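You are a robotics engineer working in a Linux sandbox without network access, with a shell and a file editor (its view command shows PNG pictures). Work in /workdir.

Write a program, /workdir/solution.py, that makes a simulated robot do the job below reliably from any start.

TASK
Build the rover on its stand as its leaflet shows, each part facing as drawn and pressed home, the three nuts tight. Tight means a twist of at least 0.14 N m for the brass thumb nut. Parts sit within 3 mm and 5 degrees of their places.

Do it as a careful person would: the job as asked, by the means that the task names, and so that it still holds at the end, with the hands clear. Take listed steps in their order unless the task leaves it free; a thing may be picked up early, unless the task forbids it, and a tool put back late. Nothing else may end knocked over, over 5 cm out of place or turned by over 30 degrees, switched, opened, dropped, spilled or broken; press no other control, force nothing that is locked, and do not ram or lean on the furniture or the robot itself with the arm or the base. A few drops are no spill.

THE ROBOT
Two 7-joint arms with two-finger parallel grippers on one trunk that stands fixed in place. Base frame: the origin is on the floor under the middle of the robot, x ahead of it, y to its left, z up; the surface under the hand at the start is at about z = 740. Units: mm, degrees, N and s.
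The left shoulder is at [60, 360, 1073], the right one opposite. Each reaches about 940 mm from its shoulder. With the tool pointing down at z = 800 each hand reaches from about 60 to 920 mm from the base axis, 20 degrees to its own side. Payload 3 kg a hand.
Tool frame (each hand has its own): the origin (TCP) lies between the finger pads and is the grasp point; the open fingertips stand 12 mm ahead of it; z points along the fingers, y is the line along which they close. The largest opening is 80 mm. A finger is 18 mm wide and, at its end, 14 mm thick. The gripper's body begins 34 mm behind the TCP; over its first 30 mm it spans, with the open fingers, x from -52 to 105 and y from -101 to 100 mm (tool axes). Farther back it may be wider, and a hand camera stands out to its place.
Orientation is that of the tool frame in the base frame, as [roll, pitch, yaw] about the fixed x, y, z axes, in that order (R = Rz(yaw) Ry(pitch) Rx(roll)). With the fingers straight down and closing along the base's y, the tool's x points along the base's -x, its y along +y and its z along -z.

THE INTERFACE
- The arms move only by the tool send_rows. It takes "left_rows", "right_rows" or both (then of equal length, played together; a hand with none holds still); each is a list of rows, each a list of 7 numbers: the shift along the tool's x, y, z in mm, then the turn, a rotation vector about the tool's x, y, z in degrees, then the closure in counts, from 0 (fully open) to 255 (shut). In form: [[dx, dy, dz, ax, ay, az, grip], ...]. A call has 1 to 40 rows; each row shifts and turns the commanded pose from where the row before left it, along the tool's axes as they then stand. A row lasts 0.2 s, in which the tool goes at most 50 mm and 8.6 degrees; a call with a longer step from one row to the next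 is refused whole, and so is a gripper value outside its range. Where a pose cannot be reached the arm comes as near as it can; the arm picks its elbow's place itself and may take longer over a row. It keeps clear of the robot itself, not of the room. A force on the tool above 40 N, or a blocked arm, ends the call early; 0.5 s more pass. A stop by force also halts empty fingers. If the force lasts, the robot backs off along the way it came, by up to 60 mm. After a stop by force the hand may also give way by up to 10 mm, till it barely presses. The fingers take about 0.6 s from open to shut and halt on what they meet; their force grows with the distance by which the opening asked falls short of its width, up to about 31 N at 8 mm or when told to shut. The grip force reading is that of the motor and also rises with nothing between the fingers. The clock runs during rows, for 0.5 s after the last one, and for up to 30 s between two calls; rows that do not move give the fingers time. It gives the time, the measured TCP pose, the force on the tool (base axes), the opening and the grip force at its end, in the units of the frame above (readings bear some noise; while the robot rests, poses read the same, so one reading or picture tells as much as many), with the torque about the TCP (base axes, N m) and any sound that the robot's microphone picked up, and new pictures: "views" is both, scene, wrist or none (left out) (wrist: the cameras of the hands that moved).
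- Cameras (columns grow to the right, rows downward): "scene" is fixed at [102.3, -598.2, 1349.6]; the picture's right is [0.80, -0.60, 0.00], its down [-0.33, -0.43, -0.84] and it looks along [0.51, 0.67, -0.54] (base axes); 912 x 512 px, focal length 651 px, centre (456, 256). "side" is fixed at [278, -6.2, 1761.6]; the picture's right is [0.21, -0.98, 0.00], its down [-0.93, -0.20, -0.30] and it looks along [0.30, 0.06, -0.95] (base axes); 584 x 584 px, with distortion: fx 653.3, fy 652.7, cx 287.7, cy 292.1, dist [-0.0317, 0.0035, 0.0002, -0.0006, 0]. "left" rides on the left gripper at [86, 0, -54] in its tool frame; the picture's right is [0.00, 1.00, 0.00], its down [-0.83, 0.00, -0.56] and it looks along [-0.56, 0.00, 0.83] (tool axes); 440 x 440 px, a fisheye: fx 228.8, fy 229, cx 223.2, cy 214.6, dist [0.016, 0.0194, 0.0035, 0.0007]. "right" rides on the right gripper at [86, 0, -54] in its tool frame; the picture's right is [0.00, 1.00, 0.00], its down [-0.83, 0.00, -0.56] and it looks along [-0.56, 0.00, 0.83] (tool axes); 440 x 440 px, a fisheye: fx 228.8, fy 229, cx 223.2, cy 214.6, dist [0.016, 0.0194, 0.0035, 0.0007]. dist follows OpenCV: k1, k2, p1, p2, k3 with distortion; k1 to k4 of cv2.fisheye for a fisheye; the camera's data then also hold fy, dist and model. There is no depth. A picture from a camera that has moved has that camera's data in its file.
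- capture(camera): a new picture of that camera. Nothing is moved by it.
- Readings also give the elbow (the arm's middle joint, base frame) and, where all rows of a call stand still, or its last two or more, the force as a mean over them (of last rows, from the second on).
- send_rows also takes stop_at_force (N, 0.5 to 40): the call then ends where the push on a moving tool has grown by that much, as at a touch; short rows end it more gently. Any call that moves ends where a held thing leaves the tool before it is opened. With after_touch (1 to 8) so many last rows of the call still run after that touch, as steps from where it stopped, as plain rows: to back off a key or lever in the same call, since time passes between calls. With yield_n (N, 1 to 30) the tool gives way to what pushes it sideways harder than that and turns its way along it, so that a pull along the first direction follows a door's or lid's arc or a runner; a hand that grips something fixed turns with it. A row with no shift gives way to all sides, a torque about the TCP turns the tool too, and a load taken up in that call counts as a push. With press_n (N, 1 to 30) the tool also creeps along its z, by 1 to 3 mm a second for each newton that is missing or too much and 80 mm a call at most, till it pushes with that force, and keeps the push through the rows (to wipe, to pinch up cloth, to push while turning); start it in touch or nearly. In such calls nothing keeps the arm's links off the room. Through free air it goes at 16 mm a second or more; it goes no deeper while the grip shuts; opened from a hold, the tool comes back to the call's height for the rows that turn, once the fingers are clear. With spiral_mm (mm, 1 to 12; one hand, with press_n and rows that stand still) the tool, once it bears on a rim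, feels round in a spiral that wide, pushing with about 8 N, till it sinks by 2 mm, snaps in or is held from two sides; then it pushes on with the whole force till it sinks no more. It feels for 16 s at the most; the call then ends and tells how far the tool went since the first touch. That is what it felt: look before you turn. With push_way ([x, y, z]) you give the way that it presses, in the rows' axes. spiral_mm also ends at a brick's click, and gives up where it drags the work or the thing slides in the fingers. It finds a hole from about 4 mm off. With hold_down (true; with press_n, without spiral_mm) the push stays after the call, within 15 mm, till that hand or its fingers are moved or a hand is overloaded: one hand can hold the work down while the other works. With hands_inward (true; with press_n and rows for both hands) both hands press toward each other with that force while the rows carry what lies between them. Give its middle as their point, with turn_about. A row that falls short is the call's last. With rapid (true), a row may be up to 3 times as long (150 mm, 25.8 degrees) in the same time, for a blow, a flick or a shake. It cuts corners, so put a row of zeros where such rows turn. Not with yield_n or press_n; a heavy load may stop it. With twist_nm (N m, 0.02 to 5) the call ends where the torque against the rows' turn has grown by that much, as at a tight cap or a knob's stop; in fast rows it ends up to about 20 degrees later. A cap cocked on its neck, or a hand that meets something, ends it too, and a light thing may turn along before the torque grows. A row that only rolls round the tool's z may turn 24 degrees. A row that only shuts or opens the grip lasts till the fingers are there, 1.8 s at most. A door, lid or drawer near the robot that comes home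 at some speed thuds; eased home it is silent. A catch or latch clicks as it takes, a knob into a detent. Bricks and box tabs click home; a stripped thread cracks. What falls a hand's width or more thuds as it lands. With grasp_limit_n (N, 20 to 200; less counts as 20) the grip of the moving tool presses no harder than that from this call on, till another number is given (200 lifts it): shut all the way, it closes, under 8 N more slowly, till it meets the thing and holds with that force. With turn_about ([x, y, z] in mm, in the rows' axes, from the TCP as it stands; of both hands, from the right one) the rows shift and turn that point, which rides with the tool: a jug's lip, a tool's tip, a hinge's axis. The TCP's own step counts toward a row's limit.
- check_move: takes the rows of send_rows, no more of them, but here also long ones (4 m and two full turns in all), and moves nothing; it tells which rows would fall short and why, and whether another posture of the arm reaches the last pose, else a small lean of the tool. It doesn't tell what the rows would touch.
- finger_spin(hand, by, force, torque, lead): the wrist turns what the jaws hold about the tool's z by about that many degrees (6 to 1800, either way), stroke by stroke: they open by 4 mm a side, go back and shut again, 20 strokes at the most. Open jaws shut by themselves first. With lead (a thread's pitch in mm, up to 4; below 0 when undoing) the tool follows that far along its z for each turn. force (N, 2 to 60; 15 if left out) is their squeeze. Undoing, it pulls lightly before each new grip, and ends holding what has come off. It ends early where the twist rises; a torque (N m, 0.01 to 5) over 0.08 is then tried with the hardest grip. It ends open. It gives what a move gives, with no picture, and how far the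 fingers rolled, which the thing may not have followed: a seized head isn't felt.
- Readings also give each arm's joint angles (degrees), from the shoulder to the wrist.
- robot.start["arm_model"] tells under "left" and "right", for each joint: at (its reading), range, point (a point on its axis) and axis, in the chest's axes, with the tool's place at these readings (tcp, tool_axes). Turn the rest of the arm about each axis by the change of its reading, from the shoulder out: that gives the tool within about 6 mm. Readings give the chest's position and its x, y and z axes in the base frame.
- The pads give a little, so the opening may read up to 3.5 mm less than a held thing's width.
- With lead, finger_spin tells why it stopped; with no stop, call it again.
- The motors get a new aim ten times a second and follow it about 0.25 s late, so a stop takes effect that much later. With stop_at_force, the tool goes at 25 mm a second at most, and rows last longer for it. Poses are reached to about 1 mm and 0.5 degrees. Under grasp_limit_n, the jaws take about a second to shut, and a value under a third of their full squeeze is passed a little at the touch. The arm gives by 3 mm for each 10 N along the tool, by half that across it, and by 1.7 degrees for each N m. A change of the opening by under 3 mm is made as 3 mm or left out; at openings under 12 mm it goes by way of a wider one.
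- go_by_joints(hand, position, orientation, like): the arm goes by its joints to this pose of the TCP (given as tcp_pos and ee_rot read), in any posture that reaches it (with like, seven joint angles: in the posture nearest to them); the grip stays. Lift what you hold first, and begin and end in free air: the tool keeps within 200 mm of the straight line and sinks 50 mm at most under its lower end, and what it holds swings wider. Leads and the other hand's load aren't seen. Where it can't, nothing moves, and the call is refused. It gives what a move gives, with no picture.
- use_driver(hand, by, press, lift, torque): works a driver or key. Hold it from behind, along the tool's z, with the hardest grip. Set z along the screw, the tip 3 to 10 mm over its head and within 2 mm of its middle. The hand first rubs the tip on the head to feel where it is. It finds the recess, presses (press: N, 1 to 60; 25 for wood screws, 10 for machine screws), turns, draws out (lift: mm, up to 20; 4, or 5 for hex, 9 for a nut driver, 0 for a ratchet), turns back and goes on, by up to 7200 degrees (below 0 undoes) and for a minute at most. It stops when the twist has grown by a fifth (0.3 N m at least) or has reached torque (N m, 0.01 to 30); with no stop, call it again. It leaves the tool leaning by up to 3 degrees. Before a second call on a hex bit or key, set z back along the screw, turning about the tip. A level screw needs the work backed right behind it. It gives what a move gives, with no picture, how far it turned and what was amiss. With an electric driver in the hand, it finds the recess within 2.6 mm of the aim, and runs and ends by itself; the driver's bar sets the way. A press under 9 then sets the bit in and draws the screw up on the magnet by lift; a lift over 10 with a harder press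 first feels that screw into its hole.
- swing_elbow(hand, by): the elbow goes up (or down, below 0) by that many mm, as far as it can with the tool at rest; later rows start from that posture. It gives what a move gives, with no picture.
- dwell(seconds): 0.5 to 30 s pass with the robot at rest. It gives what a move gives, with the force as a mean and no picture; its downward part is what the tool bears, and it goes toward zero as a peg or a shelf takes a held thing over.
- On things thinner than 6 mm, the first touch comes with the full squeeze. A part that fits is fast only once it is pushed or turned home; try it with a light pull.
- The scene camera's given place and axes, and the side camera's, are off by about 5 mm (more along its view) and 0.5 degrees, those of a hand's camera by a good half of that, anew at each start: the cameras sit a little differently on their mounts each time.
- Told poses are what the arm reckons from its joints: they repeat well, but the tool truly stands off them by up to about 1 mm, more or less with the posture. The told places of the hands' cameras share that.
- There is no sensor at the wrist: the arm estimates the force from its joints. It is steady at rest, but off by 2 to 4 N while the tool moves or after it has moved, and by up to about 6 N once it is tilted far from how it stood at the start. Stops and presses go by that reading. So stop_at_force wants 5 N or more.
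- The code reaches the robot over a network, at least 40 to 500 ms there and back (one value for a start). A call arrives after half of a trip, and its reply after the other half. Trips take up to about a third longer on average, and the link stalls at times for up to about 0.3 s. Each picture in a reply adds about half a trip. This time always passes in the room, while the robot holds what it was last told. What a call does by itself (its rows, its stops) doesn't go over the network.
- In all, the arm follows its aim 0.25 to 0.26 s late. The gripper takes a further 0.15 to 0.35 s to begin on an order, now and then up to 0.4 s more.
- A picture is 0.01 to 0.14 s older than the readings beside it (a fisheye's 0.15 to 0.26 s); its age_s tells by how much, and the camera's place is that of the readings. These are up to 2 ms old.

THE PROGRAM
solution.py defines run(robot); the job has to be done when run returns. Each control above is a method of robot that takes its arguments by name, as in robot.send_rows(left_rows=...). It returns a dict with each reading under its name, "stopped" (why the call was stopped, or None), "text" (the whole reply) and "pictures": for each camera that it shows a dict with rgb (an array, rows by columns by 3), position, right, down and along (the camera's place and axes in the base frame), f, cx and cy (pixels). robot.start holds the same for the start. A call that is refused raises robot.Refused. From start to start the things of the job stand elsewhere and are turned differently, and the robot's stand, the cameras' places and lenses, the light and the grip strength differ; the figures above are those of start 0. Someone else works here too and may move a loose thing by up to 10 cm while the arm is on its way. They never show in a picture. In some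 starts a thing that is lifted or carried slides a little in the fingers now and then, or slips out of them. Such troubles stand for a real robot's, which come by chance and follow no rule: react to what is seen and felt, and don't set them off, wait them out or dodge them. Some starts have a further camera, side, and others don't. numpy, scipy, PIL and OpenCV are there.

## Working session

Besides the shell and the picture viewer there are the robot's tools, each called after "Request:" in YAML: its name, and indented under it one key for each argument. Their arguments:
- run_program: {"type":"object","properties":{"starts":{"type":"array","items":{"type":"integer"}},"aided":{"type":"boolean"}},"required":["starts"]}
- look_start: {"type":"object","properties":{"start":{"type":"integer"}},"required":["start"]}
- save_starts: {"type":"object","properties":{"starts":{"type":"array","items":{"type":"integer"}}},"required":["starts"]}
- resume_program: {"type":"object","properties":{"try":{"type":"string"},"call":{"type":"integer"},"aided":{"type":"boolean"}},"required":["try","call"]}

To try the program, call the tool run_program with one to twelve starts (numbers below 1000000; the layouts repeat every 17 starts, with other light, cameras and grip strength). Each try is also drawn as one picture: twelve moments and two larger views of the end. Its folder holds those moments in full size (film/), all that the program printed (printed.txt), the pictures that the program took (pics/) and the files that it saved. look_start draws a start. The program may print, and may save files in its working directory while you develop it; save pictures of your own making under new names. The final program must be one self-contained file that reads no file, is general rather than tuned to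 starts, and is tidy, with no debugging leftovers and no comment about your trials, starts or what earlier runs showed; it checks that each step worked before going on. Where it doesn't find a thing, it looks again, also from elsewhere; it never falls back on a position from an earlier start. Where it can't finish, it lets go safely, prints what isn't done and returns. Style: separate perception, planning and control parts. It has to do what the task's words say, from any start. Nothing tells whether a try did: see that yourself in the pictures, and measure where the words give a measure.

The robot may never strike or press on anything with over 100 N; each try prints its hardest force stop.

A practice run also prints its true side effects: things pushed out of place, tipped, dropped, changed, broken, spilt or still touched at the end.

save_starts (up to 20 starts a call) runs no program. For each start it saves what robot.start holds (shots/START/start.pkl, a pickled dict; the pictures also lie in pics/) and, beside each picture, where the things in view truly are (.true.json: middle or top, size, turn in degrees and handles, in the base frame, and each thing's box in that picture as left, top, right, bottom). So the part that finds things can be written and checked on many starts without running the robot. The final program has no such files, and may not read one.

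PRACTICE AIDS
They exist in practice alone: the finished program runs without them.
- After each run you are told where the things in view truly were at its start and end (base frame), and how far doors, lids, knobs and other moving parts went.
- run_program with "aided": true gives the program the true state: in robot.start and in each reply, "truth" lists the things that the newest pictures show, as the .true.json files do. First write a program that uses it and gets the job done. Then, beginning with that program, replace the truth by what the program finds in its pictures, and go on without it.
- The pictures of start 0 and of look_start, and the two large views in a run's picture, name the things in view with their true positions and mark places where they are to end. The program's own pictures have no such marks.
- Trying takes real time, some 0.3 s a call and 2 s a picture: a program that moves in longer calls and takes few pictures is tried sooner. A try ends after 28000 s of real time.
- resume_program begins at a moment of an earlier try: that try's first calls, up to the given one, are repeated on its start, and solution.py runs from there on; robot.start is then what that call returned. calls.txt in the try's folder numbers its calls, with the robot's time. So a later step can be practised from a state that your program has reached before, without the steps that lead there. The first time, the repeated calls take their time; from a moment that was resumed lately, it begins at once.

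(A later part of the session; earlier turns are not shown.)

```bash
cd /workdir; cat src/e_find.py; cat src/f_plan.py
```

```text
# ----------------------------------------------------------------------------
# Perception: finding things by their colours
# ----------------------------------------------------------------------------

HUES = ("yellow", "orange", "red", "purple", "blue", "teal", "board", "green", "white")
CLASSES = HUES + ("black",)
LIKENESS = dict(brass="yellow", plate="white", tab="white", finger="white", steel="white", hole="black")
CLASS_OF = np.array([[LIKENESS.get(material, material) == name for name in CLASSES] for material in MATERIALS], np.float32)
CLASS_OF[MATERIALS.index("steel"), -2:] = 0.65, 0.15
KEY_COLOURS = {"chassis": "blue", "battery": "green", "bumper": "orange", "sleeve": "white", "yellow motor": "yellow",
               "blue motor": "blue", "deck": "board", "nut": "yellow", "sensor": "teal", "wheel": "black",
               "cradled wheel": "black", "radio": "purple", "driver": "red"}


def ramp(values, low, high):
    return np.clip((values - low) / (high - low), 0, 1)


def chroma(colours):
    return (colours - colours.mean(-1, keepdims=True)) / (colours.sum(-1, keepdims=True) + 0.05)


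def colour_classes(view):
    """For each pixel, how much it belongs to each of CLASSES.  The bench, lit or in shadow, belongs to none."""
    relative = blur(view.image, 0.5) / view.bench.astype(np.float32)
    hue, bright = chroma(relative), relative.mean(2)
    hues = chroma(np.array([COLOURS[name] for name in HUES], np.float32))
    reach, along = (hues * hues).sum(1), hue @ hues.T
    share = np.clip(along / reach, 0, 1.3)
    miss = (hue * hue).sum(2, keepdims=True) - 2 * share * along + share * share * reach
    miss += 0.0006 * (share < 0.3)
    nearness = np.exp((miss.min(2, keepdims=True) - miss) / 0.0006)
    classes = nearness / nearness.sum(2, keepdims=True) * ramp(share, 0.25, 0.7)
    bare = (classes.sum(2) < 0.1) * (bright > 0.3) * view.usable
    small = [cv2.resize(layer, None, fx=0.25, fy=0.25, interpolation=cv2.INTER_AREA) for layer in (bare * bright, bare)]
    total, weight = (blur(layer, 2.5) + 0.02 * blur(layer, 10) + 1e-5 for layer in small)
    bright = bright / cv2.resize(total / weight, bright.shape[::-1])
    classes[..., :-1] *= ramp(bright, 0.1, 0.25)[..., None]
    uncoloured = 1 - classes[..., :-1].sum(2)
    black = uncoloured * ramp(bright, 0.62, 0.38)
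    classes[..., -1] = np.maximum(classes[..., -1] * ramp(bright, 0.38, 0.62), uncoloured * ramp(bright, 1.2, 1.5))
    return np.dstack([classes, black])


class Sight:
    """What a view shows clear of the hand, in colour classes."""

    def __init__(self, view):
        self.view, lens = view, view.lens
        self.classes = (255 * colour_classes(view)).astype(np.uint8)
        fingers = Drawing(lens, view.in_camera([view.fingers]), (0, 0, lens.cols, lens.rows), 1).face > 0
        self.clear = (view.usable > 0) & (cv2.dilate(fingers.astype(np.uint8), np.ones((11, 11), np.uint8)) == 0)
        self.clear[[0, -1]] = self.clear[:, [0, -1]] = False

    def sample(self, layer, points):
        """A layer of the picture at a grid of points in space, and where it counts."""
        pixels = self.view.pixel(points).astype(np.float32)
        return [cv2.remap(image.astype(np.float32), pixels, None, cv2.INTER_LINEAR) for image in (layer, self.clear)]

    def worth(self, shape, pose):
        """How good a look this is at a thing."""
        middles = carry(pose, [solid.pose[:3, 3] + sign * solid.pose[:3, :3] @ solid.half for solid in shape for sign in (-1, 1)])
        cols, rows = np.clip(self.view.pixel(middles), 0, (self.view.lens.cols - 1, self.view.lens.rows - 1)).astype(int).T
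        way = self.view.pose[:3, 3] - pose[:3, 3]
        return max(0.0, 2 * self.clear[rows, cols].mean() - 1) ** 2 * max(way[2], 0) / length(way) ** 2

    def match(self, shape, pose, slack=0.0):
        """How well a thing's colours match, from 0 to 1, at its best place within slack of a pose; and that place."""
        view = self.view
        scene = view.in_camera([(shape, pose)])
        play = round(slack * view.lens.focal[0] / length(scene[0][1][:3, 3]))
        window = window_around(view.lens, scene, 4)
        if window is None:
            return 0.0, pose
        left, top, right, bottom = window
        drawing = Drawing(view.lens, scene, window, 1)
        clear = self.clear[top:bottom, left:right]
        drawn = blur(CLASS_OF[drawing.material[drawing.face]], 0.7) * clear[..., None]
        around = cv2.dilate((drawing.face > 0).astype(np.float32), np.ones((7, 7), np.uint8)) * clear
        rows = np.clip(np.arange(top - play, bottom + play), 0, view.lens.rows - 1)
        cols = np.clip(np.arange(left - play, right + play), 0, view.lens.cols - 1)
        seen = self.classes[np.ix_(rows, cols)] * np.float32(1 / 255)
        extent = (drawn * drawn).sum((0, 1))
        score = np.zeros((2 * play + 1,) * 2)
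        for c in np.flatnonzero(extent > 2):
            common = cv2.matchTemplate(seen[..., c].copy(), drawn[..., c].copy(), cv2.TM_CCORR)
            present = cv2.matchTemplate(seen[..., c] ** 2, around, cv2.TM_CCORR)
            score += 2 * common / (present + extent[c]) * extent[c] ** 0.7 / (extent[extent > 2] ** 0.7).sum()
        row, col = np.unravel_index(score.argmax(), score.shape)
        pixel = view.pixel(pose[:3, 3])
        return float(score.max()), placed(pose, view.on_level(pixel + (col - play, row - play), pose[2, 3]))


def grid(middle, reach, height, step):
    """Points on a level square; the first index counts along x."""
    along = np.arange(-reach, reach + step, step, dtype=float)
    x, y = np.meshgrid(middle[0] + along, middle[1] + along, indexing="ij")
    return np.dstack([x, y, np.full(x.shape, float(height))])


def colour_spots(sights, name, points, size):
    """The places, strongest first, where the sights agree on a patch of a colour."""
    total, weight = 0.0, 0.05
    for sight in sights:
        values, clear = sight.sample(sight.classes[..., CLASSES.index(name)], points)
        total, weight = total + values * clear / 255, weight + clear
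    sigma = size / (points[1, 0, 0] - points[0, 0, 0])
    strength = blur(total / weight, sigma) - blur(total / weight, 2 * sigma)
    peaks = (strength == cv2.dilate(strength, np.ones((2 * int(2 * sigma) + 1,) * 2, np.uint8))) & (strength > 0.02)
    return points[peaks][np.argsort(-strength[peaks])]


class Find:
    def __init__(self, kind, pose, score):
        self.kind, self.pose, self.score = kind, pose, score


def best_sights(sights, shape, pose, count):
    ranked = sorted(((sight.worth(shape, pose), n) for n, sight in enumerate(sights)), reverse=True)
    return [sights[n] for worth, n in ranked[:count] if worth > 0.35 * ranked[0][0] > 0]


def search(sights, kind, rests, middle, reach, count, allowed=lambda point: True):
    """Where things of a kind may lie, in one of some resting poses, within reach of a point; the best first."""
    shape, key = SHAPES[kind], CLASSES.index(KEY_COLOURS[kind])
    keyed = [carry(solid.pose, Drawing.CORNERS * solid.half) for solid in shape if CLASS_OF[solid.material, key] == 1]
    anchor = np.average(np.mean(keyed, 1), 0, np.ptp(keyed, axis=1).prod(1))
    _, width, span = np.sort(np.ptp(np.vstack(keyed), axis=0))
    size = 0.3 * math.sqrt(width * span)
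    points = grid(middle, reach, np.mean([carry(rest, anchor)[2] for rest in rests]), max(2.5, size / 4))
    spots = [spot for spot in colour_spots(sights, CLASSES[key], points, size) if allowed(spot)]
    guesses = []
    for spot in spots[:count * (12 if ROUND.get(kind) == 2 else 2) + 3]:
        trials = []
        for rest in rests:
            round_ = kind in ROUND and abs(rest[2, ROUND[kind]]) > 0.99
            poses = [shift(*spot[:2]) @ turn(z=yaw) @ shift(*-carry(rest, anchor)[:2]) @ rest
                     for yaw in range(0, 1 if round_ else 360, 15)]
            looks = best_sights(sights, shape, poses[0], 3)
            matches = [[sight.match(shape, pose, 0.5 * (span - width + size) + 6) for sight in looks] for pose in poses]
            matches = [sorted(match, key=first)[len(match) // 3:] for match in matches if match]
            trials += [(np.mean([score for score, _ in match]), match[-1][1]) for match in matches]
        rivals = []
        for score, pose in sorted(trials, key=first, reverse=True):
            distinct = all(apart(pose, other)[1] > 40 for _, other in rivals)
            if distinct and score > max([0.4] + [other - 0.12 for other, _ in rivals]) and allowed(pose[:3, 3]):
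                rivals.append((score, pose))
        guesses += [rivals[:4]] if rivals else []
    finds = []
    for rivals in sorted(guesses, key=lambda rivals: -rivals[0][0]):
        if len(finds) < count + 2 and all(apart(rivals[0][1], find.pose)[0] > 0.5 * width + 5 for find in finds):
            finds.append(max((settled(sights, kind, pose) for _, pose in rivals), key=lambda find: find.score))
    return sorted((find for find in finds if allowed(find.pose[:3, 3])), key=lambda find: -find.score)


def settled(sights, kind, pose, others=()):
    """A thing that rests on something level, fitted to the best sights of it."""
    shape = SHAPES[kind]
    sights = best_sights(sights, shape, pose, 4)
    if not sights:
        return Find(kind, pose, 0.0)
    body = Body(shape, pose, (8, 8, 0, 0, 0, 15), shift(*pose[:3, 3]))
    refine([sight.view for sight in sights[:3]], [body], others, (2, 1, 1, 0.5, 0))
    scores = sorted(sight.match(shape, body.pose, 1.0)[0] for sight in sights)
    return Find(kind, body.pose, np.mean(scores[len(scores) // 3:]))


class Bench:
    """What the sights show of the bench around the stand: the leaflets that lean on it, and where it isn't bare."""

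    REACH, STEP, LEAFLET_SLOPE = 520, 2, 2.3

    def __init__(self, sights, middle):
        self.middle = np.round(middle[:2])
        points = grid(self.middle, self.REACH, BENCH_TOP, self.STEP)
        self.covered = self._share(sights, points + 7 * UP, lambda classes: classes.sum(2) > 60)[1]
        white, hull = self._share(sights, points, lambda classes: classes[..., CLASSES.index("white")] > 100)
        behind = points[..., 0] > middle[0] + 110
        paper = cv2.morphologyEx((behind & hull & (white > 0.6)).astype(np.uint8), cv2.MORPH_OPEN, np.ones((3, 25), np.uint8))
        paper = cv2.dilate(paper, np.ones((1, 9), np.uint8))
        foot = np.where(paper.any(0), paper.argmax(0), len(paper))
        foot = minimum_filter1d(maximum_filter1d(minimum_filter1d(foot, 41), 41), 3)
        run = (np.arange(len(paper))[:, None] - foot + 3) * self.STEP
        self.leaflets = np.clip(self.LEAFLET_SLOPE * run, 0, 320).astype(np.float32)

    @staticmethod
    def _share(sights, points, test):
        """The share of the sights in which each point passes a test, and whether it does in nearly all of them."""
        total, weight = 0.0, 0.0
        for sight in sights:
            values, clear = sight.sample(test(sight.classes), points)
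            total, weight = total + values * clear, weight + clear
        return total / (weight + 1e-3), total >= 0.85 * weight - 0.2

    def cell(self, point):
        return tuple(np.clip(np.round((point[:2] - self.middle + self.REACH) / self.STEP), 0, len(self.covered) - 1).astype(int))

    def is_open(self, point):
        return self.leaflets[self.cell(point + (8, 0, 0))] == 0
# ----------------------------------------------------------------------------
# Planning: what an arm can reach, where there is room, how to hold a part
# ----------------------------------------------------------------------------


def tool_pose(position, yaw, tilt=0.0):
    """Fingers down, the camera on the side that yaw names; a tilt above 0 points the fingers toward that side."""
    return shift(*position) @ turn(z=yaw) @ turn(x=180) @ turn(y=tilt)


def yaw_and_lean(pose):
    """A tool's orientation as a yaw with the fingers down, followed by a lean about a level axis."""
    axis = np.cross(-UP, pose[:3, 2])
    lean = axis / (length(axis) + 1e-9) * angle_between(-UP, pose[:3, 2])
    return heading((turn(*-lean) @ pose)[:3, 0]), lean


class Linkage:
    """The posture of an arm with its elbow up."""

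    UPPER, FORE, CRANK, WRIST, FLANGE = 326.6, 392.8, 12.1, 88.0, 207.0

    def __init__(self, start, side):
        chest = np.array(start["chest axes"]).T
        self.side, self.sense = side, 1 if side == "right" else -1
        self.shoulder = np.array(start["chest position"]) + chest @ start["arm_model"][side]["point"][0]

    def posture(self, pose):
        """The wrist's distance from the shoulder, its bend, its twist about the forearm, and the last joint's angle."""
        axis = pose[:3, 2]
        flange = pose[:3, 3] - self.FLANGE * axis
        forearm = unit((flange - self.shoulder) * (1, 1, 0)) - 0.3 * UP
        for _ in range(3):
            outward = unit(forearm - (forearm @ axis) * axis)
            span = flange - self.WRIST * outward - self.shoulder
            stretch = length(span)
            dip = math.acos(min(1, (self.FORE ** 2 + stretch ** 2 - self.UPPER ** 2) / (2 * self.FORE * stretch)))
            dip += math.radians(self.CRANK)
            along = span / stretch
            below = unit(along * along[2] - UP)
            forearm = along * math.cos(dip) + below * math.sin(dip)
        twist = angle_between(axis - (axis @ forearm) * forearm, below * math.cos(dip) - along * math.sin(dip))
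        roll = self.sense * math.degrees(math.atan2(pose[:3, 1] @ outward, -pose[:3, 0] @ outward))
        return stretch, angle_between(forearm, axis), twist, wrap(roll + 50) - 50

    def strain(self, pose):
        """0 for an easy pose, more toward the limits, infinite beyond them."""
        stretch, bend, twist, roll = self.posture(pose)
        if not 330 < stretch < 706 or bend < 12 or twist > 70 or not -198 < roll < 95:
            return math.inf
        over = (stretch - 680) / 15, (28 - bend) / 12, (twist - 40) / 25, (abs(roll + 50) - 120) / 25
        return sum(max(0, value) ** 2 for value in over)

    def sweep(self, start, goal, roll):
        """Poses from start to goal that turn the wrist, which stands at roll, the way round that it can go."""
        (yaw, lean), (goal_yaw, goal_lean) = yaw_and_lean(start), yaw_and_lean(goal)
        swing = wrap(heading(goal[:3, 3] - self.shoulder) - heading(start[:3, 3] - self.shoulder))
        expected = swing - self.sense * (self.posture(goal)[3] - roll)
        change = expected + wrap(goal_yaw - yaw - expected)
        count = math.ceil(max(apart(start, goal)[0] / 44, math.hypot(change, length(goal_lean - lean)) / 8.0, 1))
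        poses = []
        for share in np.linspace(0, 1, count + 1)[1:]:
            pose = turn(*(lean + share * (goal_lean - lean))) @ tool_pose((0, 0, 0), yaw + share * change)
            poses.append(placed(pose, start[:3, 3] + share * (goal[:3, 3] - start[:3, 3])))
        return poses

    def vantage(self, point, yaw, tilt, ahead):
        """A pose that has a point some way ahead of the fingers, leaning no more than the reach asks."""
        outward = unit((point - self.shoulder) * (1, 1, 0))
        upright = tool_pose((0, 0, 0), heading(outward) + yaw, tilt) @ shift(-20, 0, -ahead)
        poses = [(lean, shift(*point) @ turn(*np.cross(outward, UP) * lean) @ upright) for lean in range(-12, 37, 6)]
        cost, pose = min(((self.strain(pose) + abs(lean) / 20, pose) for lean, pose in poses), key=first)
        return pose if cost < math.inf else None


HAND_POINTS = np.vstack([surface(HAND[:-1], 7), surface(HAND[-1:], 18)])


@functools.lru_cache(maxsize=64)
def finger_points(width):
    return surface(finger_shape(width), 3)


class Relief:
    """The height of everything on the bench, as it is and widened by some margins."""

    MARGINS = 0, 1.5, 4, 10
    CLUTTER_HEIGHT = 35

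    def __init__(self, bench, scene, clutter):
        size = (len(bench.leaflets) * bench.STEP,) * 2
        self.corner = bench.middle - bench.REACH
        heights = BENCH_TOP + cv2.resize(bench.leaflets, size, interpolation=cv2.INTER_NEAREST)
        for kind, pose in scene:
            points = carry(pose, cloud(kind, 0.7))
            np.maximum.at(heights, self.cells(points, len(heights)), points[:, 2].astype(np.float32))
        discs = [cv2.getStructuringElement(cv2.MORPH_ELLIPSE, (2 * int(margin) + 1,) * 2) for margin in self.MARGINS]
        self.layers = [cv2.dilate(heights, disc) for disc in discs]
        self.clutter = cv2.resize(clutter.astype(np.uint8), size, interpolation=cv2.INTER_NEAREST)

    def cells(self, points, size):
        return tuple(np.clip(points[:, :2] - self.corner + 0.5, 0, size - 1).astype(int).T)

    def room(self, points, above):
        """The widest margin that some points keep, beside things and up to above over them; -1 where they touch."""
        cells = self.cells(points, len(self.clutter))
        for margin, layer in zip(self.MARGINS[::-1], self.layers[::-1]):
            if (points[:, 2] - layer[cells]).min() > min(margin + 0.3, above):
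                return margin
        return -1

    def over_clutter(self, points):
        low = points[points[:, 2] < BENCH_TOP + self.CLUTTER_HEIGHT]
        return bool(self.clutter[self.cells(low, len(self.clutter))].any())

    def hand_cost(self, tool):
        points = carry(tool, HAND_POINTS)
        return {10: 0, 4: 1.0, 1.5: 5.0}.get(self.room(points, 10), math.inf) + self.over_clutter(points)

    def finger_cost(self, tool, width):
        points = carry(tool, finger_points(width))
        return {10: 0, 4: 0.1, 1.5: 0.8, 0: 2.5}.get(self.room(points, 1.2), math.inf) + self.over_clutter(points)

    def free_spots(self, middle):
        """Bare places in front of the stand, the roomiest first."""
        taken = (self.layers[0] > BENCH_TOP + 0.5) | (self.clutter > 0)
        space = cv2.distanceTransform((~taken).astype(np.uint8), cv2.DIST_L2, 3)
        spots = grid(middle + (-20, 0, 0), 200, BENCH_TOP, 10).reshape(-1, 3)
        merit = np.minimum(space[self.cells(spots, len(space))], 65) - 0.06 * np.linalg.norm(spots - middle - (-170, 0, 0), axis=1)
        chosen = []
        for spot in spots[np.argsort(-merit)][:300]:
            if all(length(spot - other) > 60 for other in chosen):
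                chosen.append(spot)
        return chosen[:4]


class Grasp:
    """A pose of the tool in a part's frame."""

    def __init__(self, pose, width, cost, tilt):
        self.pose, self.width, self.cost, self.tilt = pose, width, cost, tilt


@functools.lru_cache(maxsize=None)
def grasps(kind):
    """The ways to hold a part without touching it elsewhere, the plainest first."""
    found = []
    for rank, (middle, yaw, width, bites) in enumerate(PINCHES[kind]):
        flips = (0,) if ROUND.get(kind) == 2 else (0, 180)
        tilts = (0, 6, -6, 12, -12, 18, -18, 24, -24, 30, 38, 46)
        for flip, tilt, (depth, bite) in itertools.product(flips, tilts, enumerate(bites)):
            pose = tool_pose(middle, yaw + flip, tilt) @ shift(z=bite - 12)
            x, y, z = np.abs(carry(inverse(pose), cloud(kind, 1.5)) - (0, 0, -100)).T
            under_finger = (x < 10) & (y > width / 2 + 0.8) & (y < width / 2 + 22) & (z < 112.8)
            if not under_finger.any() and not ((x < 30) & (z < 69)).any():
                found.append(Grasp(pose, width, 0.8 * rank + 0.5 * depth + 0.6 * (tilt / 20) ** 2 + abs(tilt) / 100, tilt))
    return sorted(found, key=lambda grasp: grasp.cost)


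def lookalikes(kind, pose):
    """The poses in which a part looks the same."""
    if kind not in ROUND:
        return [pose]
    step = 15 if abs(pose[2, ROUND[kind]]) > 0.7 else 6
    return [pose @ turn(*np.eye(3)[ROUND[kind]] * angle) for angle in range(0, 360, step)]


class Hold:
    """One end of a transfer: the part's pose, the tool's pose and how far the fingers open there."""

    def __init__(self, cost, part=None, tool=None, opening=None):
        self.cost, self.part, self.tool, self.opening = cost, part, tool, opening


class Transfer:
    def __init__(self, cost, side=None, grasp=None, pick=None, place=None):
        self.cost, self.side, self.grasp, self.pick, self.place = cost, side, grasp, pick, place


class Planner:
    LOOK_HEIGHT = 60
    PICK_GAPS = (16, 0), (10, 0.4), (6, 1.2)
    RELEASE_GAPS = (10, 0), (6, 0.1), (2.5, 0.3)

    def __init__(self, linkages, relief):
        self.linkages, self.relief = linkages, relief

    def hold(self, linkage, grasp, parts, gaps, ways=()):
        """The best of some poses of a part for a grasp.  ways gives the further poses that the tool has to take."""
        options = []
        for part in parts:
            tool = part @ grasp.pose
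            if tool[2, 2] < -0.55 and abs(tool[2, 1]) < 0.6:
                tools = [tool] + [way @ tool for way in ways]
                strain = max(linkage.strain(pose) for pose in tools + [raised(tools[-1], self.LOOK_HEIGHT)])
                options.append((strain + 6 * tool[2, 1] ** 2 + abs(linkage.posture(tool)[3] + 20) / 600, part, tools))
        best = Hold(math.inf)
        for cost, part, tools in sorted(options, key=first):
            if cost >= best.cost:
                break
            cost += max(self.relief.hand_cost(tool) for tool in tools)
            for gap, dislike in gaps:
                if cost + dislike < best.cost:
                    total = cost + dislike + max(self.relief.finger_cost(tool, grasp.width + gap) for tool in tools)
                    best = min(best, Hold(total, part, tools[0], grasp.width + gap), key=lambda hold: hold.cost)
        return best

    def transfer(self, kind, start, goals, ways=(), bias=None):
        """The best way to take a part from its start to one of some goals.  bias adds a cost for each arm."""
        best = Transfer(math.inf)
        starts, goals = lookalikes(kind, start), [pose for goal in goals for pose in lookalikes(kind, goal)]
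        for grasp, (side, linkage) in itertools.product(grasps(kind), self.linkages.items()):
            cost = grasp.cost + (bias or {}).get(side, 0)
            if cost < best.cost:
                pick = self.hold(linkage, grasp, starts, self.PICK_GAPS)
                if cost + pick.cost < best.cost:
                    place = self.hold(linkage, grasp, goals, self.RELEASE_GAPS, ways)
                    if cost + pick.cost + place.cost < best.cost:
                        best = Transfer(cost + pick.cost + place.cost, side, grasp, pick, place)
        return best

    def relay(self, kind, start, seat, ways, middle):
        """The first of two transfers that take a part to its seat by way of a free spot."""
        best, total = Transfer(math.inf), math.inf
        yaws = (0,) if ROUND.get(kind) == 2 else range(0, 360, 45)
        for spot in self.relief.free_spots(middle):
            for yaw in yaws:
                stop = shift(*spot) @ turn(z=yaw)
                second = self.transfer(kind, stop, [seat], ways)
                if second.cost < total:
                    leg = self.transfer(kind, start, [stop])
                    if leg.cost + second.cost < total:
                        best, total = leg, leg.cost + second.cost
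            if total < math.inf:
                break
        return best, total

    def stroke(self, centre):
        """How to turn the nut that sits at a centre: the arm, the grasp, and the angles between which it goes."""
        best = 0, None
        for grasp, (side, linkage) in itertools.product(grasps("nut"), self.linkages.items()):
            if best[0] > 290 / (1 + grasp.cost):
                continue
            arc = []
            for angle in range(0, 720, 10):
                tool = shift(*centre) @ turn(z=angle) @ grasp.pose
                free = linkage.strain(tool) < 2.5 and self.relief.hand_cost(tool) <= 1
                free = free and self.relief.finger_cost(tool, grasp.width + 8) < 2
                arc = arc + [angle] if free else []
                if arc and (arc[-1] - arc[0]) / (1 + grasp.cost) > best[0]:
                    best = (arc[-1] - arc[0]) / (1 + grasp.cost), (side, grasp, arc[-1], arc[0])
        return best[1]

    def route(self, linkage, start, goal, roll, points):
        """Poses that lead from start to goal and keep some points of the tool clear of everything."""
        best = math.inf, None
        level = max(start[2, 3], goal[2, 3])
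        for back, rise in [(0, None)] + list(itertools.product((0, 80, 170), (0, 35, 75, 130, 190))):
            corners = [start, goal]
            if rise is not None:
                corners = [raised(pose, level + rise - pose[2, 3]) for pose in corners]
                corners[1:1] = [moved(pose, (-back, 0, 0)) for pose in corners if back]
            middle = len(corners) // 2
            across = corners[:middle] + linkage.sweep(corners[middle - 1], corners[middle], roll) + corners[middle + 1:]
            fine = [a @ nudge(six(inverse(a) @ b) * share) for a, b in zip(across, across[1:])
                    for share in np.linspace(0, 1, 3 + int(apart(a, b)[0] / 15))]
            faults = sum(linkage.strain(pose) == math.inf for pose in across[1:-1])
            faults += 100 * sum(self.relief.room(carry(pose, points) - 8 * UP, 10) < 10 for pose in fine)
            best = min(best, (faults, across + [goal]), key=first)
            if not faults:
                break
        return best[1]
```

```bash
cd /workdir; cat src/g_arm.py; cat dev/lib.py dev/t_plan.py dev/t_find.py dev/t_cal.py; cat solution.py
```

```text
# ----------------------------------------------------------------------------
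# Control: one arm
# ----------------------------------------------------------------------------


class Arm:
    """One arm with its hand and camera.  aim is the pose that the rows sent so far add up to."""

    def __init__(self, robot, side):
        self.robot, self.side = robot, side
        self.linkage = Linkage(robot.start, side)
        self.camera = Camera(robot.start["pictures"][side])
        self.snapped = False
        self._read(robot.start)
        self.aim, self.grip = self.pose.copy(), 255 * max(0.0, 1 - self.width / 79)

    def _read(self, reply):
        self.reply = reply
        self.pose = shift(*reply[self.side + "_tcp_pos"])
        self.pose[:3, :3] = Rotation.from_euler("xyz", reply[self.side + "_ee_rot"], degrees=True).as_matrix()
        self.width = reply[self.side + "_gripper_width"]
        self.force = np.array(reply[self.side + "_ft_force"], float)
        self.torque = np.array(reply[self.side + "_torque"], float)
        self.joints = reply[self.side + "_joint angles"]
        self.snapped |= "snap" in reply["text"].partition("heard")[2]
        return reply

    def call(self, control, **options):
        """One of the robot's own controls, after which the aim is where the tool stands."""
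        reply = self._read(getattr(self.robot, control)(hand=self.side, **options))
        self.aim = self.pose.copy()
        return reply

    def _rows(self, poses, step):
        """Rows of tenths of a mm or degree, each with the aim that it leads to."""
        rows, aim, last = [], self.aim, self.aim
        for pose in poses:
            way = six(inverse(last) @ pose)
            count = math.ceil(max(length(way[:3]) / step, length(way[3:]) / 8.3) - 0.004)
            for share in range(1, count + 1):
                row = np.round(six(inverse(aim) @ last @ nudge(way * share / count)), 1)
                aim = aim @ nudge(row)
                rows.append((row, aim))
            last = pose if count else last
        return rows

    def _send(self, rows, rest, **options):
        rows = rows + [(np.zeros(6), rows[-1][1] if rows else self.aim)] * rest
        for start in range(0, len(rows), 40):
            batch = rows[start:start + 40]
            numbers = [[float(value) for value in row] + [round(self.grip)] for row, _ in batch]
            reply = self._read(self.robot.send_rows(**{self.side + "_rows": numbers}, **options))
            distance, angle = apart(batch[-1][1], self.pose)
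            short = bool(reply["stopped"]) or distance > 6 or angle > 4
            log_call(self, len(batch), options, distance, angle)  #dev
            self.aim = self.pose.copy() if short or "press_n" in options else batch[-1][1]
            if short:
                return False
        return True

    def move(self, *poses, step=45.0, rest=0, **options):
        """Go through the poses and stand still for some rows.  Tells whether the last pose was reached."""
        return self._send(self._rows(poses, step), rest, **options)

    def roll(self, angle, rest=0, **options):
        """Turn about the tool's own z, which may go faster than other turns."""
        count = math.ceil(abs(angle) / 23.5)
        row = np.array([0, 0, 0, 0, 0, round(angle / count, 1)])
        return self._send([(row, self.aim @ nudge(row * (n + 1))) for n in range(count)], rest, **options)

    def settle(self, goal, within=0.3, tries=2):
        """Go to a pose in free air, then take out what the joints' friction leaves."""
        reached = self.move(goal, step=20, rest=2)
        for _ in range(tries):
            if not reached or max(apart(self.pose, goal)) < within:
                break
            reached = self.move(self.aim @ inverse(self.pose) @ goal, rest=2)
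        return reached

    def feel(self, vector, force=7, step=3):
        """Shift slowly till something is touched.  Tells whether the way was free."""
        return self.move(moved(self.aim, vector), step=step, stop_at_force=force)

    def press(self, way, force, rest, **options):
        push_way = [float(value) for value in way @ self.pose[:3, :3]]
        self.move(rest=rest, press_n=force, push_way=push_way, **options)

    def set_jaws(self, width):
        """The opening for the rows to come."""
        self.grip = float(np.clip(255 * (1 - width / 80), 0, 255))

    def jaws(self, width, rest=1):
        self.set_jaws(width)
        return self.move(rest=rest)

    def view(self):
        reply = self.robot.capture(camera=self.side)
        return View(self.camera, reply["pictures"][self.side], self.pose, self.width)
import sys,glob,pickle,time,re,json,copy
sys.path.insert(0,'/workdir/dev')
for f in sorted(glob.glob('/workdir/src/[a-h]_*.py')): exec(compile(open(f).read(),f,'exec'))
from mont import mont
np.set_printoptions(suppress=True,linewidth=200,precision=2)
def load7(run):
    L=pickle.load(open(f'/workdir/runs/{run}/log.pkl','rb')); cams={}
    V={}
    for e in L:
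        if e['side'] not in cams: cams[e['side']]=Camera(e['pic'])
        v=View(cams[e['side']],e['pic'],e['pose'],e['width']); v.side=e['side']; V[e['label']]=v
    return V,cams
def pair(v,scene,focus=None,size=390):
    sc=v.in_camera(list(scene)+[v.fingers]); win=window_around(v.lens,v.in_camera(focus) if focus else sc[:1],12)
    cp=Comparison(v,Drawing(v.lens,sc,win,2),0); k=size/max(cp.seen.shape[:2])
    return [cv2.resize((im*140/v.bench[1]).clip(0,255).astype(np.uint8),None,fx=k,fy=k,interpolation=cv2.INTER_CUBIC) for im in (cp.seen,cp.drawn*(.4+.6*cp.weight[...,None]))]
LAY=pickle.load(open('/workdir/dev/layouts.pkl','rb'))
KIND={'controller deck':'deck','spacer sleeve':'sleeve','yellow gear motor':'yellow motor','blue gear motor':'blue motor','rover wheel':'wheel','battery':'battery','brass thumb nut':'nut','driver module':'driver','radio module':'radio','range sensor':'sensor'}
R8=[2,4,7,8,9,12,13,14,22]
def truth(start):
    L=LAY[start%17]; w=[t['centre'] for t in L if t['name']=='rover wheel']; C=shift(w[0][0]+75,np.mean([a[1] for a in w]),770); out=[]
    for t in L:
        k=KIND.get(t['name'])
        if k: out.append((k,shift(*t['centre'][:2],771 if k=='wheel' else 740)@turn(z=t['yaw']+(180 if k=='wheel' else 90))))
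    return C,out
def readpic(f):
    d=json.load(open(f[:-4]+'.json')); d['rgb']=cv2.imread(f)[...,::-1].copy(); return d
def load8(start):
    run=f'/workdir/runs/008_start{start}'; L=pickle.load(open(run+'/log.pkl','rb'))
    fs=[f for f in sorted(glob.glob(run+'/pics/*.png')) if '000_' not in f]; cams={}; V=[]
    for e,f in zip(L,fs):
        d=readpic(f)
        if e['side'] not in cams: cams[e['side']]=Camera(d)
        v=View(cams[e['side']],d,e['pose'],e['width']); v.side=e['side']; v.label=e['label']; V.append(v)
    return V,cams
def cal8(st):
    V,cams=load8(st); C,S,m=pickle.load(open('/workdir/dev/cal8.pkl','rb'))[st]
    for s in cams: cams[s].mount=m[s]
    return V,C,S
exec(open('/workdir/dev/lib.py').read())
start=pickle.load(open('/workdir/shots/2/start.pkl','rb')); LK={s:Linkage(start,s) for s in('left','right')}
def ways_of(step,C):
    seat=C@step.seat
    if step.kind=='nut': return [spun(np.eye(4),seat[:3,3],a) for a in(-25,-50)]
    if step.kind=='wheel': return [shift(*-C[:3,:3]@step.way*16)]
    return []
class FB:
    REACH,STEP=520,2
    def __init__(s,C):
        s.middle=np.round(C[:2,3]); g=grid(s.middle,520,740,2)-C[:3,3]; s.leaflets=np.clip(2.3*(g[...,0]-150),0,320).astype(np.float32)*((abs(g[...,1])<200)|(g[...,1]>290)); s.covered=g[...,0]<-252
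for st in [int(a) for a in sys.argv[1:]]:
    C,T=truth(st); T=[t for t in T]; B=FB(C); T.append(('bumper',shift(C[0,3]-190,C[1,3]+60,740)@turn(z=st*50)))
    if st in R8:
        V,C,S=cal8(st); B=Bench([Sight(v) for v in V if not v.label.startswith('close') and v.label!='cal3'],C[:3,3])
    fixed=[('chassis',C),('stand',C)]+[('cradle',p) for k,p in T if k=='wheel']; print('start',st,C[:2,3])
    clutter=np.zeros_like(B.covered); clutter[:134]=True
    for step in STEPS:
        t=time.time(); seat=C@step.seat; best=None
        for i,(k,p) in enumerate(T):
            if k==step.kind:
                P=Planner(LK,Relief(B,fixed+T[:i]+T[i+1:],clutter)); tr=P.transfer(k,p,[seat],ways_of(step,C))
                if best is None or tr.cost<best[0].cost: best=tr,i,P
        tr,i,P=best; k,p=T.pop(i); msg=''
        if tr.cost>4:
            leg,total=P.relay(k,p,seat,ways_of(step,C),C[:3,3]); msg=f'RELAY {total:.1f} leg {leg.cost:.1f}'
        if k=='nut':
            s=P.stroke(seat[:3,3]); msg+=f' stroke {s and (s[0],s[1].tilt,round(s[1].cost,1),s[2]-s[3])}'
        fixed.append((k,seat))
        if tr.cost==math.inf: print('  ',step.name,'INF',p[:2,3].round(),msg,f'[{time.time()-t:.1f}s]')
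        elif tr.cost>1.5 or msg or time.time()-t>2: print('  ',step.name,f'{tr.cost:.1f} {tr.side} g={tr.grasp.cost:.1f} tilt={tr.grasp.tilt} pick={tr.pick.cost:.1f} place={tr.place.cost:.1f} gap={tr.place.opening-tr.grasp.width:.1f}',np.round(LK[tr.side].posture(tr.place.tool)),msg,f'[{time.time()-t:.1f}s]')
exec(open('/workdir/dev/lib.py').read())
N={'deck':1,'bumper':1,'yellow motor':1,'blue motor':1,'wheel':2,'battery':2,'sensor':1,'radio':1,'driver':1,'nut':3,'sleeve':3}
for st in [int(a) for a in sys.argv[1:]]:
    V,C,S=cal8(st); T=pickle.load(open(f'/workdir/dev/true8_{st}.pkl','rb')); t=time.time()
    SS=[Sight(v) for v in V if not v.label.startswith('close') and v.label!='cal3']
    print(st,'sights',round(time.time()-t,1))
    for s in SS[:1]+[s for s in SS if s.view.label=='over'][1:]:
        t=time.time(); f=search([s],'chassis',[shift(0,0,770)],(700,0),400,1); print(' chassis',[(round(float(a.score),2),six(inverse(C)@a.pose)[[0,1,5]].round(0).tolist()) for a in f],round(time.time()-t,1))
    got=[]
    def allowed(p):
        q=carry(inverse(C),p); return all(length((p-f[:3,3])[:2])>r for f,r in got) and abs(q[1])<350 and not(abs(q[0])<95 and abs(q[1])<55) and -260<q[0]<260 and not(q[0]>175 and abs(q[1])<160)
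    for k,n in N.items():
        t=time.time(); f=search(SS,k,[shift(0,0,771 if k=='wheel' else 740)],C[:3,3],380,n,allowed); o=[]; got+=[(a.pose,50 if k=='deck' else 33 if 'motor' in k or k=='wheel' else 20) for a in f[:n]]
        for a in f:
            m=[six(inverse(p)@a.pose) for kk,p in T if kk==k and length(p[:3,3]-a.pose[:3,3])<20]
            o.append(f'{a.score:.2f}'+(f'*({length(m[0][:3]):.1f},{m[0][5]*(ROUND.get(k)!=2):.0f})' if m else f'@{carry(inverse(C),a.pose[:3,3])[:2].round()}'))
        print(' ',k,*o,f'[{time.time()-t:.1f}s]')
exec(open('/workdir/dev/lib.py').read())
out={}; F={}
def fingers(V,side):
    res=[]
    for v in V:
        if v.side==side and v.label in('cal0','cal1','cal2','survey1'):
            w=copy.copy(v); w.width=200; b=Body(finger_shape(v.width),v.tool,(3,3,3,.01,.01,.01)); refine([w],[b],levels=(2,1,.5,0,0,0)); res.append(b.step[:3])
    return np.median(res,0),np.std(res,0)
for st in R8:
    V,cams=load8(st); C,T=truth(st)
    for name,labels in (('012',('cal0','cal1','cal2')),('012o',('cal0','cal1','cal2','over')),('0123',('cal0','cal1','cal2','cal3'))):
        for c in cams.values(): c.mount=np.zeros(6)
        t=time.time(); b=[Body(SHAPES['chassis'],C,(5,5,.05,.02,.02,3)),Body(SHAPES['stand'],C,(5,5,.05,.02,.02,3))]
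        refine([v for v in V if v.label in labels],b,levels=(4,3,2,2,1,1,.5,.5,0,0,0),mounts=True)
        f=[fingers(V,s) for s in cams]; F.setdefault(name,[]).extend(a[0] for a in f)
        print(st,name,b[0].step[[0,1,5]],cams['left'].mount,cams['right'].mount,f[0][0],f[1][0],f[0][1])
    out[st]=(b[0].pose,b[1].pose,{s:c.mount for s,c in cams.items()})
for k,v in F.items(): print(k,np.mean(v,0),np.std(v,0))
pickle.dump(out,open('/workdir/dev/cal8.pkl','wb'))
for f in 'a_geometry b_shapes f_arm'.split(): exec(open(f'/workdir/src/{f}.py').read())
import pickle,os,re
START=int(os.getcwd().split('start')[-1])
LOG=[]
def shot(a,label):
    a.picture(); LOG.append(dict(label=label,side=a.side,pose=a.pose.copy(),width=a.width)); pickle.dump(LOG,open('log.pkl','wb'))
def park(a):
    s=1 if a.side=='left' else -1; a.travel(tool_pose((380,s*480,1020),180+s*15),930)
up=lambda T,d: shift(0,0,d)@T
def vantage(a,point,yaw,tilt,where):
    out=unit((np.array(point)-a.linkage.shoulder)*(1,1,0))
    c=[(a.linkage.strain(T)+l/20,l,T) for l in(0,6,12,18,24,30,36) for T in [shift(*point)@turn(*np.cross(out,UP)*l)@tool_pose((0,0,0),heading(out)+yaw,tilt)@shift(*-np.array(where))]]
    return min(c,key=lambda e:e[:2])
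def data(robot,A):
    L=pickle.load(open('/workdir/dev/layouts.pkl','rb'))[START%17]
    w=[t['centre'] for t in L if t['name']=='rover wheel']; C=np.array([w[0][0]+75,np.mean([a[1] for a in w]),770])
    rng=np.random.default_rng(START)
    for side,a in A.items():
        s=1 if side=='left' else -1
        def look(label,point,yaw,tilt,where,z=900):
            c,l,T=vantage(a,point,yaw,tilt,where)
            if c>100: print('skip',label); return
            ok=a.travel(T,z,rest=3); print(side,label,ok,l,np.round(a.linkage.posture(T)),a.joints,six(inverse(T)@a.pose).round(1)); shot(a,label)
        look('over',(650,s*100,740),180,15,(20,0,290))
        for i,(yaw,tilt) in enumerate([(180,0),(180+s*90,20),(180-s*90,0),(180-s*170,25)]): look(f'cal{i}',C,yaw,tilt,(20,0,115))
        for i,(x,y) in enumerate([(60,190),(-140,170)]): look(f'survey{i}',C+(x,s*y,-30),180,15,(25,0,190))
        mine=[t for t in L if s*(t['centre'][1]-C[1])>0 and t['centre'][0]<C[0]+60]
        for k in rng.permutation(len(mine))[:3]: look('close '+mine[k]['name'],mine[k]['centre'],180+rng.uniform(-90,90),rng.uniform(0,20),(0,0,80))
        park(a)
CH=shift(680.8,30.05,770)
def P(x,y,yaw,z=740): return shift(x,y,z)@turn(z=yaw)
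def say(a,label,goal): print(f"  {label}: t={a.reply['t']:.1f} off={(a.pose[:3,3]-goal[:3,3]).round(1)} yaw={yaw_and_lean(a.pose)[0]:.1f} F={a.force} T={a.torque} w={a.width} stop={(a.reply['stopped'] or '')[:110]}",re.findall('heard.*|fingers rolled.*|strokes.*',a.reply['text']))
def nuts(robot,A):
    JOBS=[('sleeve','left',P(548,172,0),shift(-24,41,0),(0,0),14,180,14,37.8),
    ('sleeve','right',P(620,-192,0),shift(58,0,0),(0,0),14,180,14,37.8),('sleeve','right',P(525,17,0),shift(-24,-41,0),(0,0),14,180,14,37.8),
    ('deck','left',P(739,272,-1),shift(16,0,28),(-3.8,0),9,180,20,9.8),('nut','right',P(491,-251,0),shift(58,0,30.2),(0,0),7,180,22,7.6)]
    last=None
    for name,side,part,target,xy,tip,yaw,w,entry in JOBS:
        a=A[side]; print('==',name)
        if last is not None and last is not a: park(last)
        last=a; target=CH@target
        G=tool_pose((*xy,tip+12),yaw); pick,place=part@G,target@G
        if name=='nut':
            if START==17:
                G=shift(0,0,10.4+5.5)@tool_pose((0,0,0),0,20)@shift(0,0,-4); pick=part@turn(z=100)@G; place=target@turn(z=15)@G
            else: place=target@turn(z=115)@G
            print(a.linkage.posture(pick),a.linkage.posture(place))
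        a.jaws(min(80,w+16)); a.travel(up(pick,15),880); a.settle(pick); a.jaws(0,rest=2)
        a.travel(up(place,entry+12),870); a.settle(up(place,entry+3))
        a.move(up(a.aim,-entry-4),step=3,stop_at_force=7); say(a,'down',place)
        way=[float(v) for v in -UP@place[:3,:3]]
        if name!='nut':
            if a.pose[2,3]-place[2,3]>2: a.move(rest=3,press_n=8,spiral_mm=3); say(a,'spiral',place)
            if a.pose[2,3]-place[2,3]>2: a.move(up(a.aim,place[2,3]-a.pose[2,3]-2),step=4,stop_at_force=7); say(a,'down',place)
            a.jaws(w+5,rest=2); a.move(up(a.pose,40)); continue
        a.move(rest=3,press_n=6,spiral_mm=3,push_way=way); say(a,'spiral',place)
        centre=(a.pose@inverse(G))[:3,3]; yaw0=heading((a.pose@inverse(G))[:3,0]); z=centre[2]
        at=lambda ang,z: shift(centre[0],centre[1],z)@turn(z=yaw0+ang)@G
        if START==34:
            for tq in(.16,.16,.16,.16,.16,.2,.3,.45,.7,1.2):
                a.call('finger_spin',by=900,force=20,torque=tq,lead=1.25); say(a,f'spin {tq}',place)
            return
        span=70 if START==17 else 260; sw=8.4 if START==17 else 23
        a.move(at(0,z-1.5)); 
        for k in range(45):
            z1=max(z-1.25*span/360,target[2,3]); n=int(np.ceil(span/sw))
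            ok=a.move(*[at(-span*i/n,z+(z1-z)*i/n-(1.5 if k==0 else 0)) for i in range(1,n+1)],swing=sw+.1,twist_nm=.25); z=z1; say(a,f'stroke {k}',place)
            if k<2:
                T=a.aim; a.move(up(T,4),step=2,rest=3); say(a,'pull',place); a.move(T)
            if not ok and z<target[2,3]+2: break
            a.jaws(30); a.move(*[at(-span*i/n,z) for i in range(n-1,-1,-1)],swing=sw+.1,rest=1); a.jaws(0); say(a,'regrip',place)
        a.move(rest=4); say(a,'rest',place)
        a.jaws(30); a.move(*[at(-span*i/n,z) for i in range(n-1,-1,-1)],swing=sw+.1,rest=1); a.move(at(-5,z),rest=3); say(a,'free',place); a.jaws(0); a.move(rest=3); say(a,'regrip',place)
        for ang in list(range(6,16))+[17,19,22,25,30,35,40,50,60]: a.move(at(-ang,z),rest=2); say(a,f'step {ang}',place)
        a.jaws(30); a.move(rest=3); say(a,'open',place); shot(a,'nut')
def run(robot):
    A={h:Arm(robot,h) for h in('left','right')}
    for a in A.values(): park(a)
    (nuts if START in(0,17,34) else data)(robot,A)
```

View /workdir/start0/pics/000_scene.png

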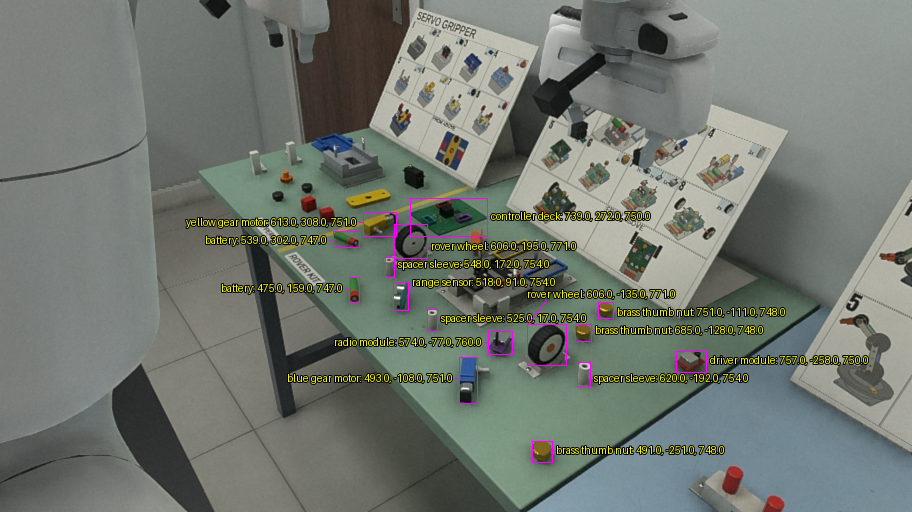

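```bash
cd /workdir; ls runs runs/007_start0 runs/007_start0/film; cat dev/mont.py; python3 dev/t_plan.py 0 2 9 2>&1 | cut -c1-200
```

```text
runs:
002_start2
003_start0
004_start0
005_start0
006_start0
007_start0
007_start17
008_start0
008_start12
008_start13
008_start14
008_start17
008_start2
008_start22
008_start34
008_start4
008_start7
008_start8
008_start9

runs/007_start0:
calls.txt
film
film.png
log.pkl
pics
printed.txt
solution.py

runs/007_start0/film:
00_0s.png
01_24s.png
02_50s.png
03_95s.png
04_134s.png
05_175s.png
06_217s.png
07_271s.png
08_413s.png
09_722s.png
10_937s.png
11_1136s.png
import sys,cv2,numpy as np,os
def mont(ims,cols,out,labels=None):
    h=max(i.shape[0] for i in ims); w=max(i.shape[1] for i in ims)
    rows=(len(ims)+cols-1)//cols; g=np.zeros((rows*h,cols*w,3),np.uint8)
    for k,i in enumerate(ims):
        i=np.ascontiguousarray(i)
        if labels: cv2.putText(i,str(labels[k]),(3,14),0,.5,(255,0,255),1,cv2.LINE_AA)
        g[k//cols*h:k//cols*h+i.shape[0],k%cols*w:k%cols*w+i.shape[1]]=i
    cv2.imwrite(out,g[...,::-1])
if __name__=='__main__':
    cols=int(sys.argv[1]); sc=float(sys.argv[2]); fs=sys.argv[3:]
    mont([cv2.resize(cv2.imread(f)[...,::-1],None,fx=sc,fy=sc,interpolation=cv2.INTER_CUBIC if sc>1 else cv2.INTER_AREA) for f in fs],cols,'/workdir/pics/m.png',[os.path.basename(f)[:-4] for f in fs])
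start 0 [681.  30.]
   rear battery 2.0 left g=0.1 tilt=6 pick=0.7 place=1.2 gap=2.5 [624.  47.   7. -56.]  [0.4s]
   yellow motor 5.1 left g=1.6 tilt=24 pick=1.0 place=2.4 gap=10.0 [ 585.   15.   37. -130.] RELAY 3.8 leg 2.7 [0.5s]
   rear nut 0.1 left g=0.0 tilt=0 pick=0.0 place=0.1 gap=10.0 [669.  54.   0.  41.]  stroke ('left', 0, 0.0, 280) [0.7s]
   left nut 0.1 right g=0.0 tilt=0 pick=0.0 place=0.1 gap=10.0 [650.  51.   0.  21.]  stroke ('left', 0, 0.0, 280) [0.2s]
   right nut 0.1 right g=0.0 tilt=0 pick=0.1 place=0.0 gap=10.0 [605.  44.   0. -15.]  stroke ('left', 0, 0.0, 280) [0.1s]
   radio module INF [574. -77.] RELAY 18.2 leg 16.7 [0.7s]
   left wheel 1.8 left g=1.5 tilt=-18 pick=0.2 place=0.2 gap=10.0 [635.  42.  26. -90.]  [1.4s]
   right wheel 2.2 right g=0.6 tilt=-6 pick=0.1 place=1.4 gap=10.0 [686.  59.   9. -71.]  [0.7s]
start 2 [780.09 -19.41]
   front battery 2.3 left g=1.0 tilt=0 pick=0.1 place=1.2 gap=10.0 [695.  58.   0. -61.]  [1.1s]
   rear battery 3.5 left g=1.1 tilt=-6 pick=0.2 place=2.2 gap=2.5 [695.  49.   3. -65.]  [0.6s]
   yellow motor INF [607. 165.] RELAY 3.5 leg 0.1 [0.4s]
   blue motor INF [ 784. -126.] RELAY 2.8 leg 1.1 [0.4s]
   rear sleeve 2.7 right g=1.6 tilt=30 pick=0.0 place=1.0 gap=2.5 [ 690.   27.   27. -135.]  [1.1s]
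   deck INF [844. 175.] RELAY 4.8 leg 3.4 [0.3s]
   rear nut 4.8 right g=2.1 tilt=-24 pick=0.3 place=2.4 gap=2.5 [693.  35.  16. -33.] RELAY 5.1 leg 0.1 stroke ('right', -24, 2.1, 30) [3.9s]
   left nut 0.3 left g=0.0 tilt=0 pick=0.0 place=0.3 gap=10.0 [688.  59.   0. -19.]  stroke ('left', 0, 0.0, 280) [0.4s]
   right nut 1.4 right g=1.0 tilt=0 pick=0.4 place=0.0 gap=10.0 [671.  55.   0. -22.]  stroke ('right', 0, 0.0, 290) [0.4s]
   driver module INF [ 870. -122.] RELAY inf leg inf [3.1s]
   radio module INF [ 704. -132.] RELAY 12.1 leg 7.2 [0.8s]
   left wheel 5.4 left g=2.9 tilt=30 pick=0.3 place=2.2 gap=10.0 [683.  26.  51.  67.] RELAY inf leg inf [26.2s]
   right wheel 5.4 right g=2.9 tilt=30 pick=0.2 place=2.2 gap=10.0 [694.  42.  40.  76.] RELAY inf leg inf [26.5s]
start 9 [781.04  30.27]
   rear battery 1.9 left g=0.5 tilt=0 pick=0.2 place=1.3 gap=2.5 [683.  48.   3. -63.]  [0.5s]
   yellow motor INF [828. 180.] RELAY inf leg inf [1.2s]
   blue motor 5.3 left g=1.6 tilt=24 pick=0.2 place=3.5 gap=10.0 [ 702.   36.   18. -141.] RELAY 5.0 leg 0.7 [0.4s]
   rear sleeve 2.5 left g=1.6 tilt=30 pick=0.0 place=0.8 gap=2.5 [ 686.   26.   27. -136.]  [1.2s]
   deck INF [825. 315.] RELAY 2.6 leg 1.1 [0.3s]
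   rear nut 5.0 left g=2.1 tilt=-24 pick=1.2 place=1.7 gap=6.0 [690.  34.  17.  36.] RELAY 4.1 leg 0.1 stroke ('left', -18, 1.7, 30) [3.9s]
   left nut 0.0 left g=0.0 tilt=0 pick=0.0 place=0.0 gap=10.0 [668.  54.   0. -22.]  stroke ('left', 0, 0.0, 290) [0.6s]
   right nut 5.9 left g=0.3 tilt=-12 pick=5.1 place=0.4 gap=10.0 [664.  40.   6. -21.] RELAY 6.1 leg 5.7 stroke ('right', 0, 0.0, 280) [1.1s]
   sensor 10.8 left g=0.8 tilt=12 pick=7.9 place=2.0 gap=10.0 [700.  69.  11. -57.] RELAY 5.3 leg 5.1 [0.7s]
   driver module INF [879. 193.] RELAY 10.3 leg 4.1 [1.7s]
   radio module INF [644. -78.] RELAY 11.9 leg 1.4 [0.8s]
   left wheel 4.8 left g=2.9 tilt=30 pick=0.2 place=1.6 gap=10.0 [681.  34.  47.  68.] RELAY inf leg inf [31.9s]
   right wheel 6.5 right g=2.9 tilt=30 pick=0.3 place=3.3 gap=10.0 [687.  26.  50.  69.] RELAY inf leg inf [34.0s]
```

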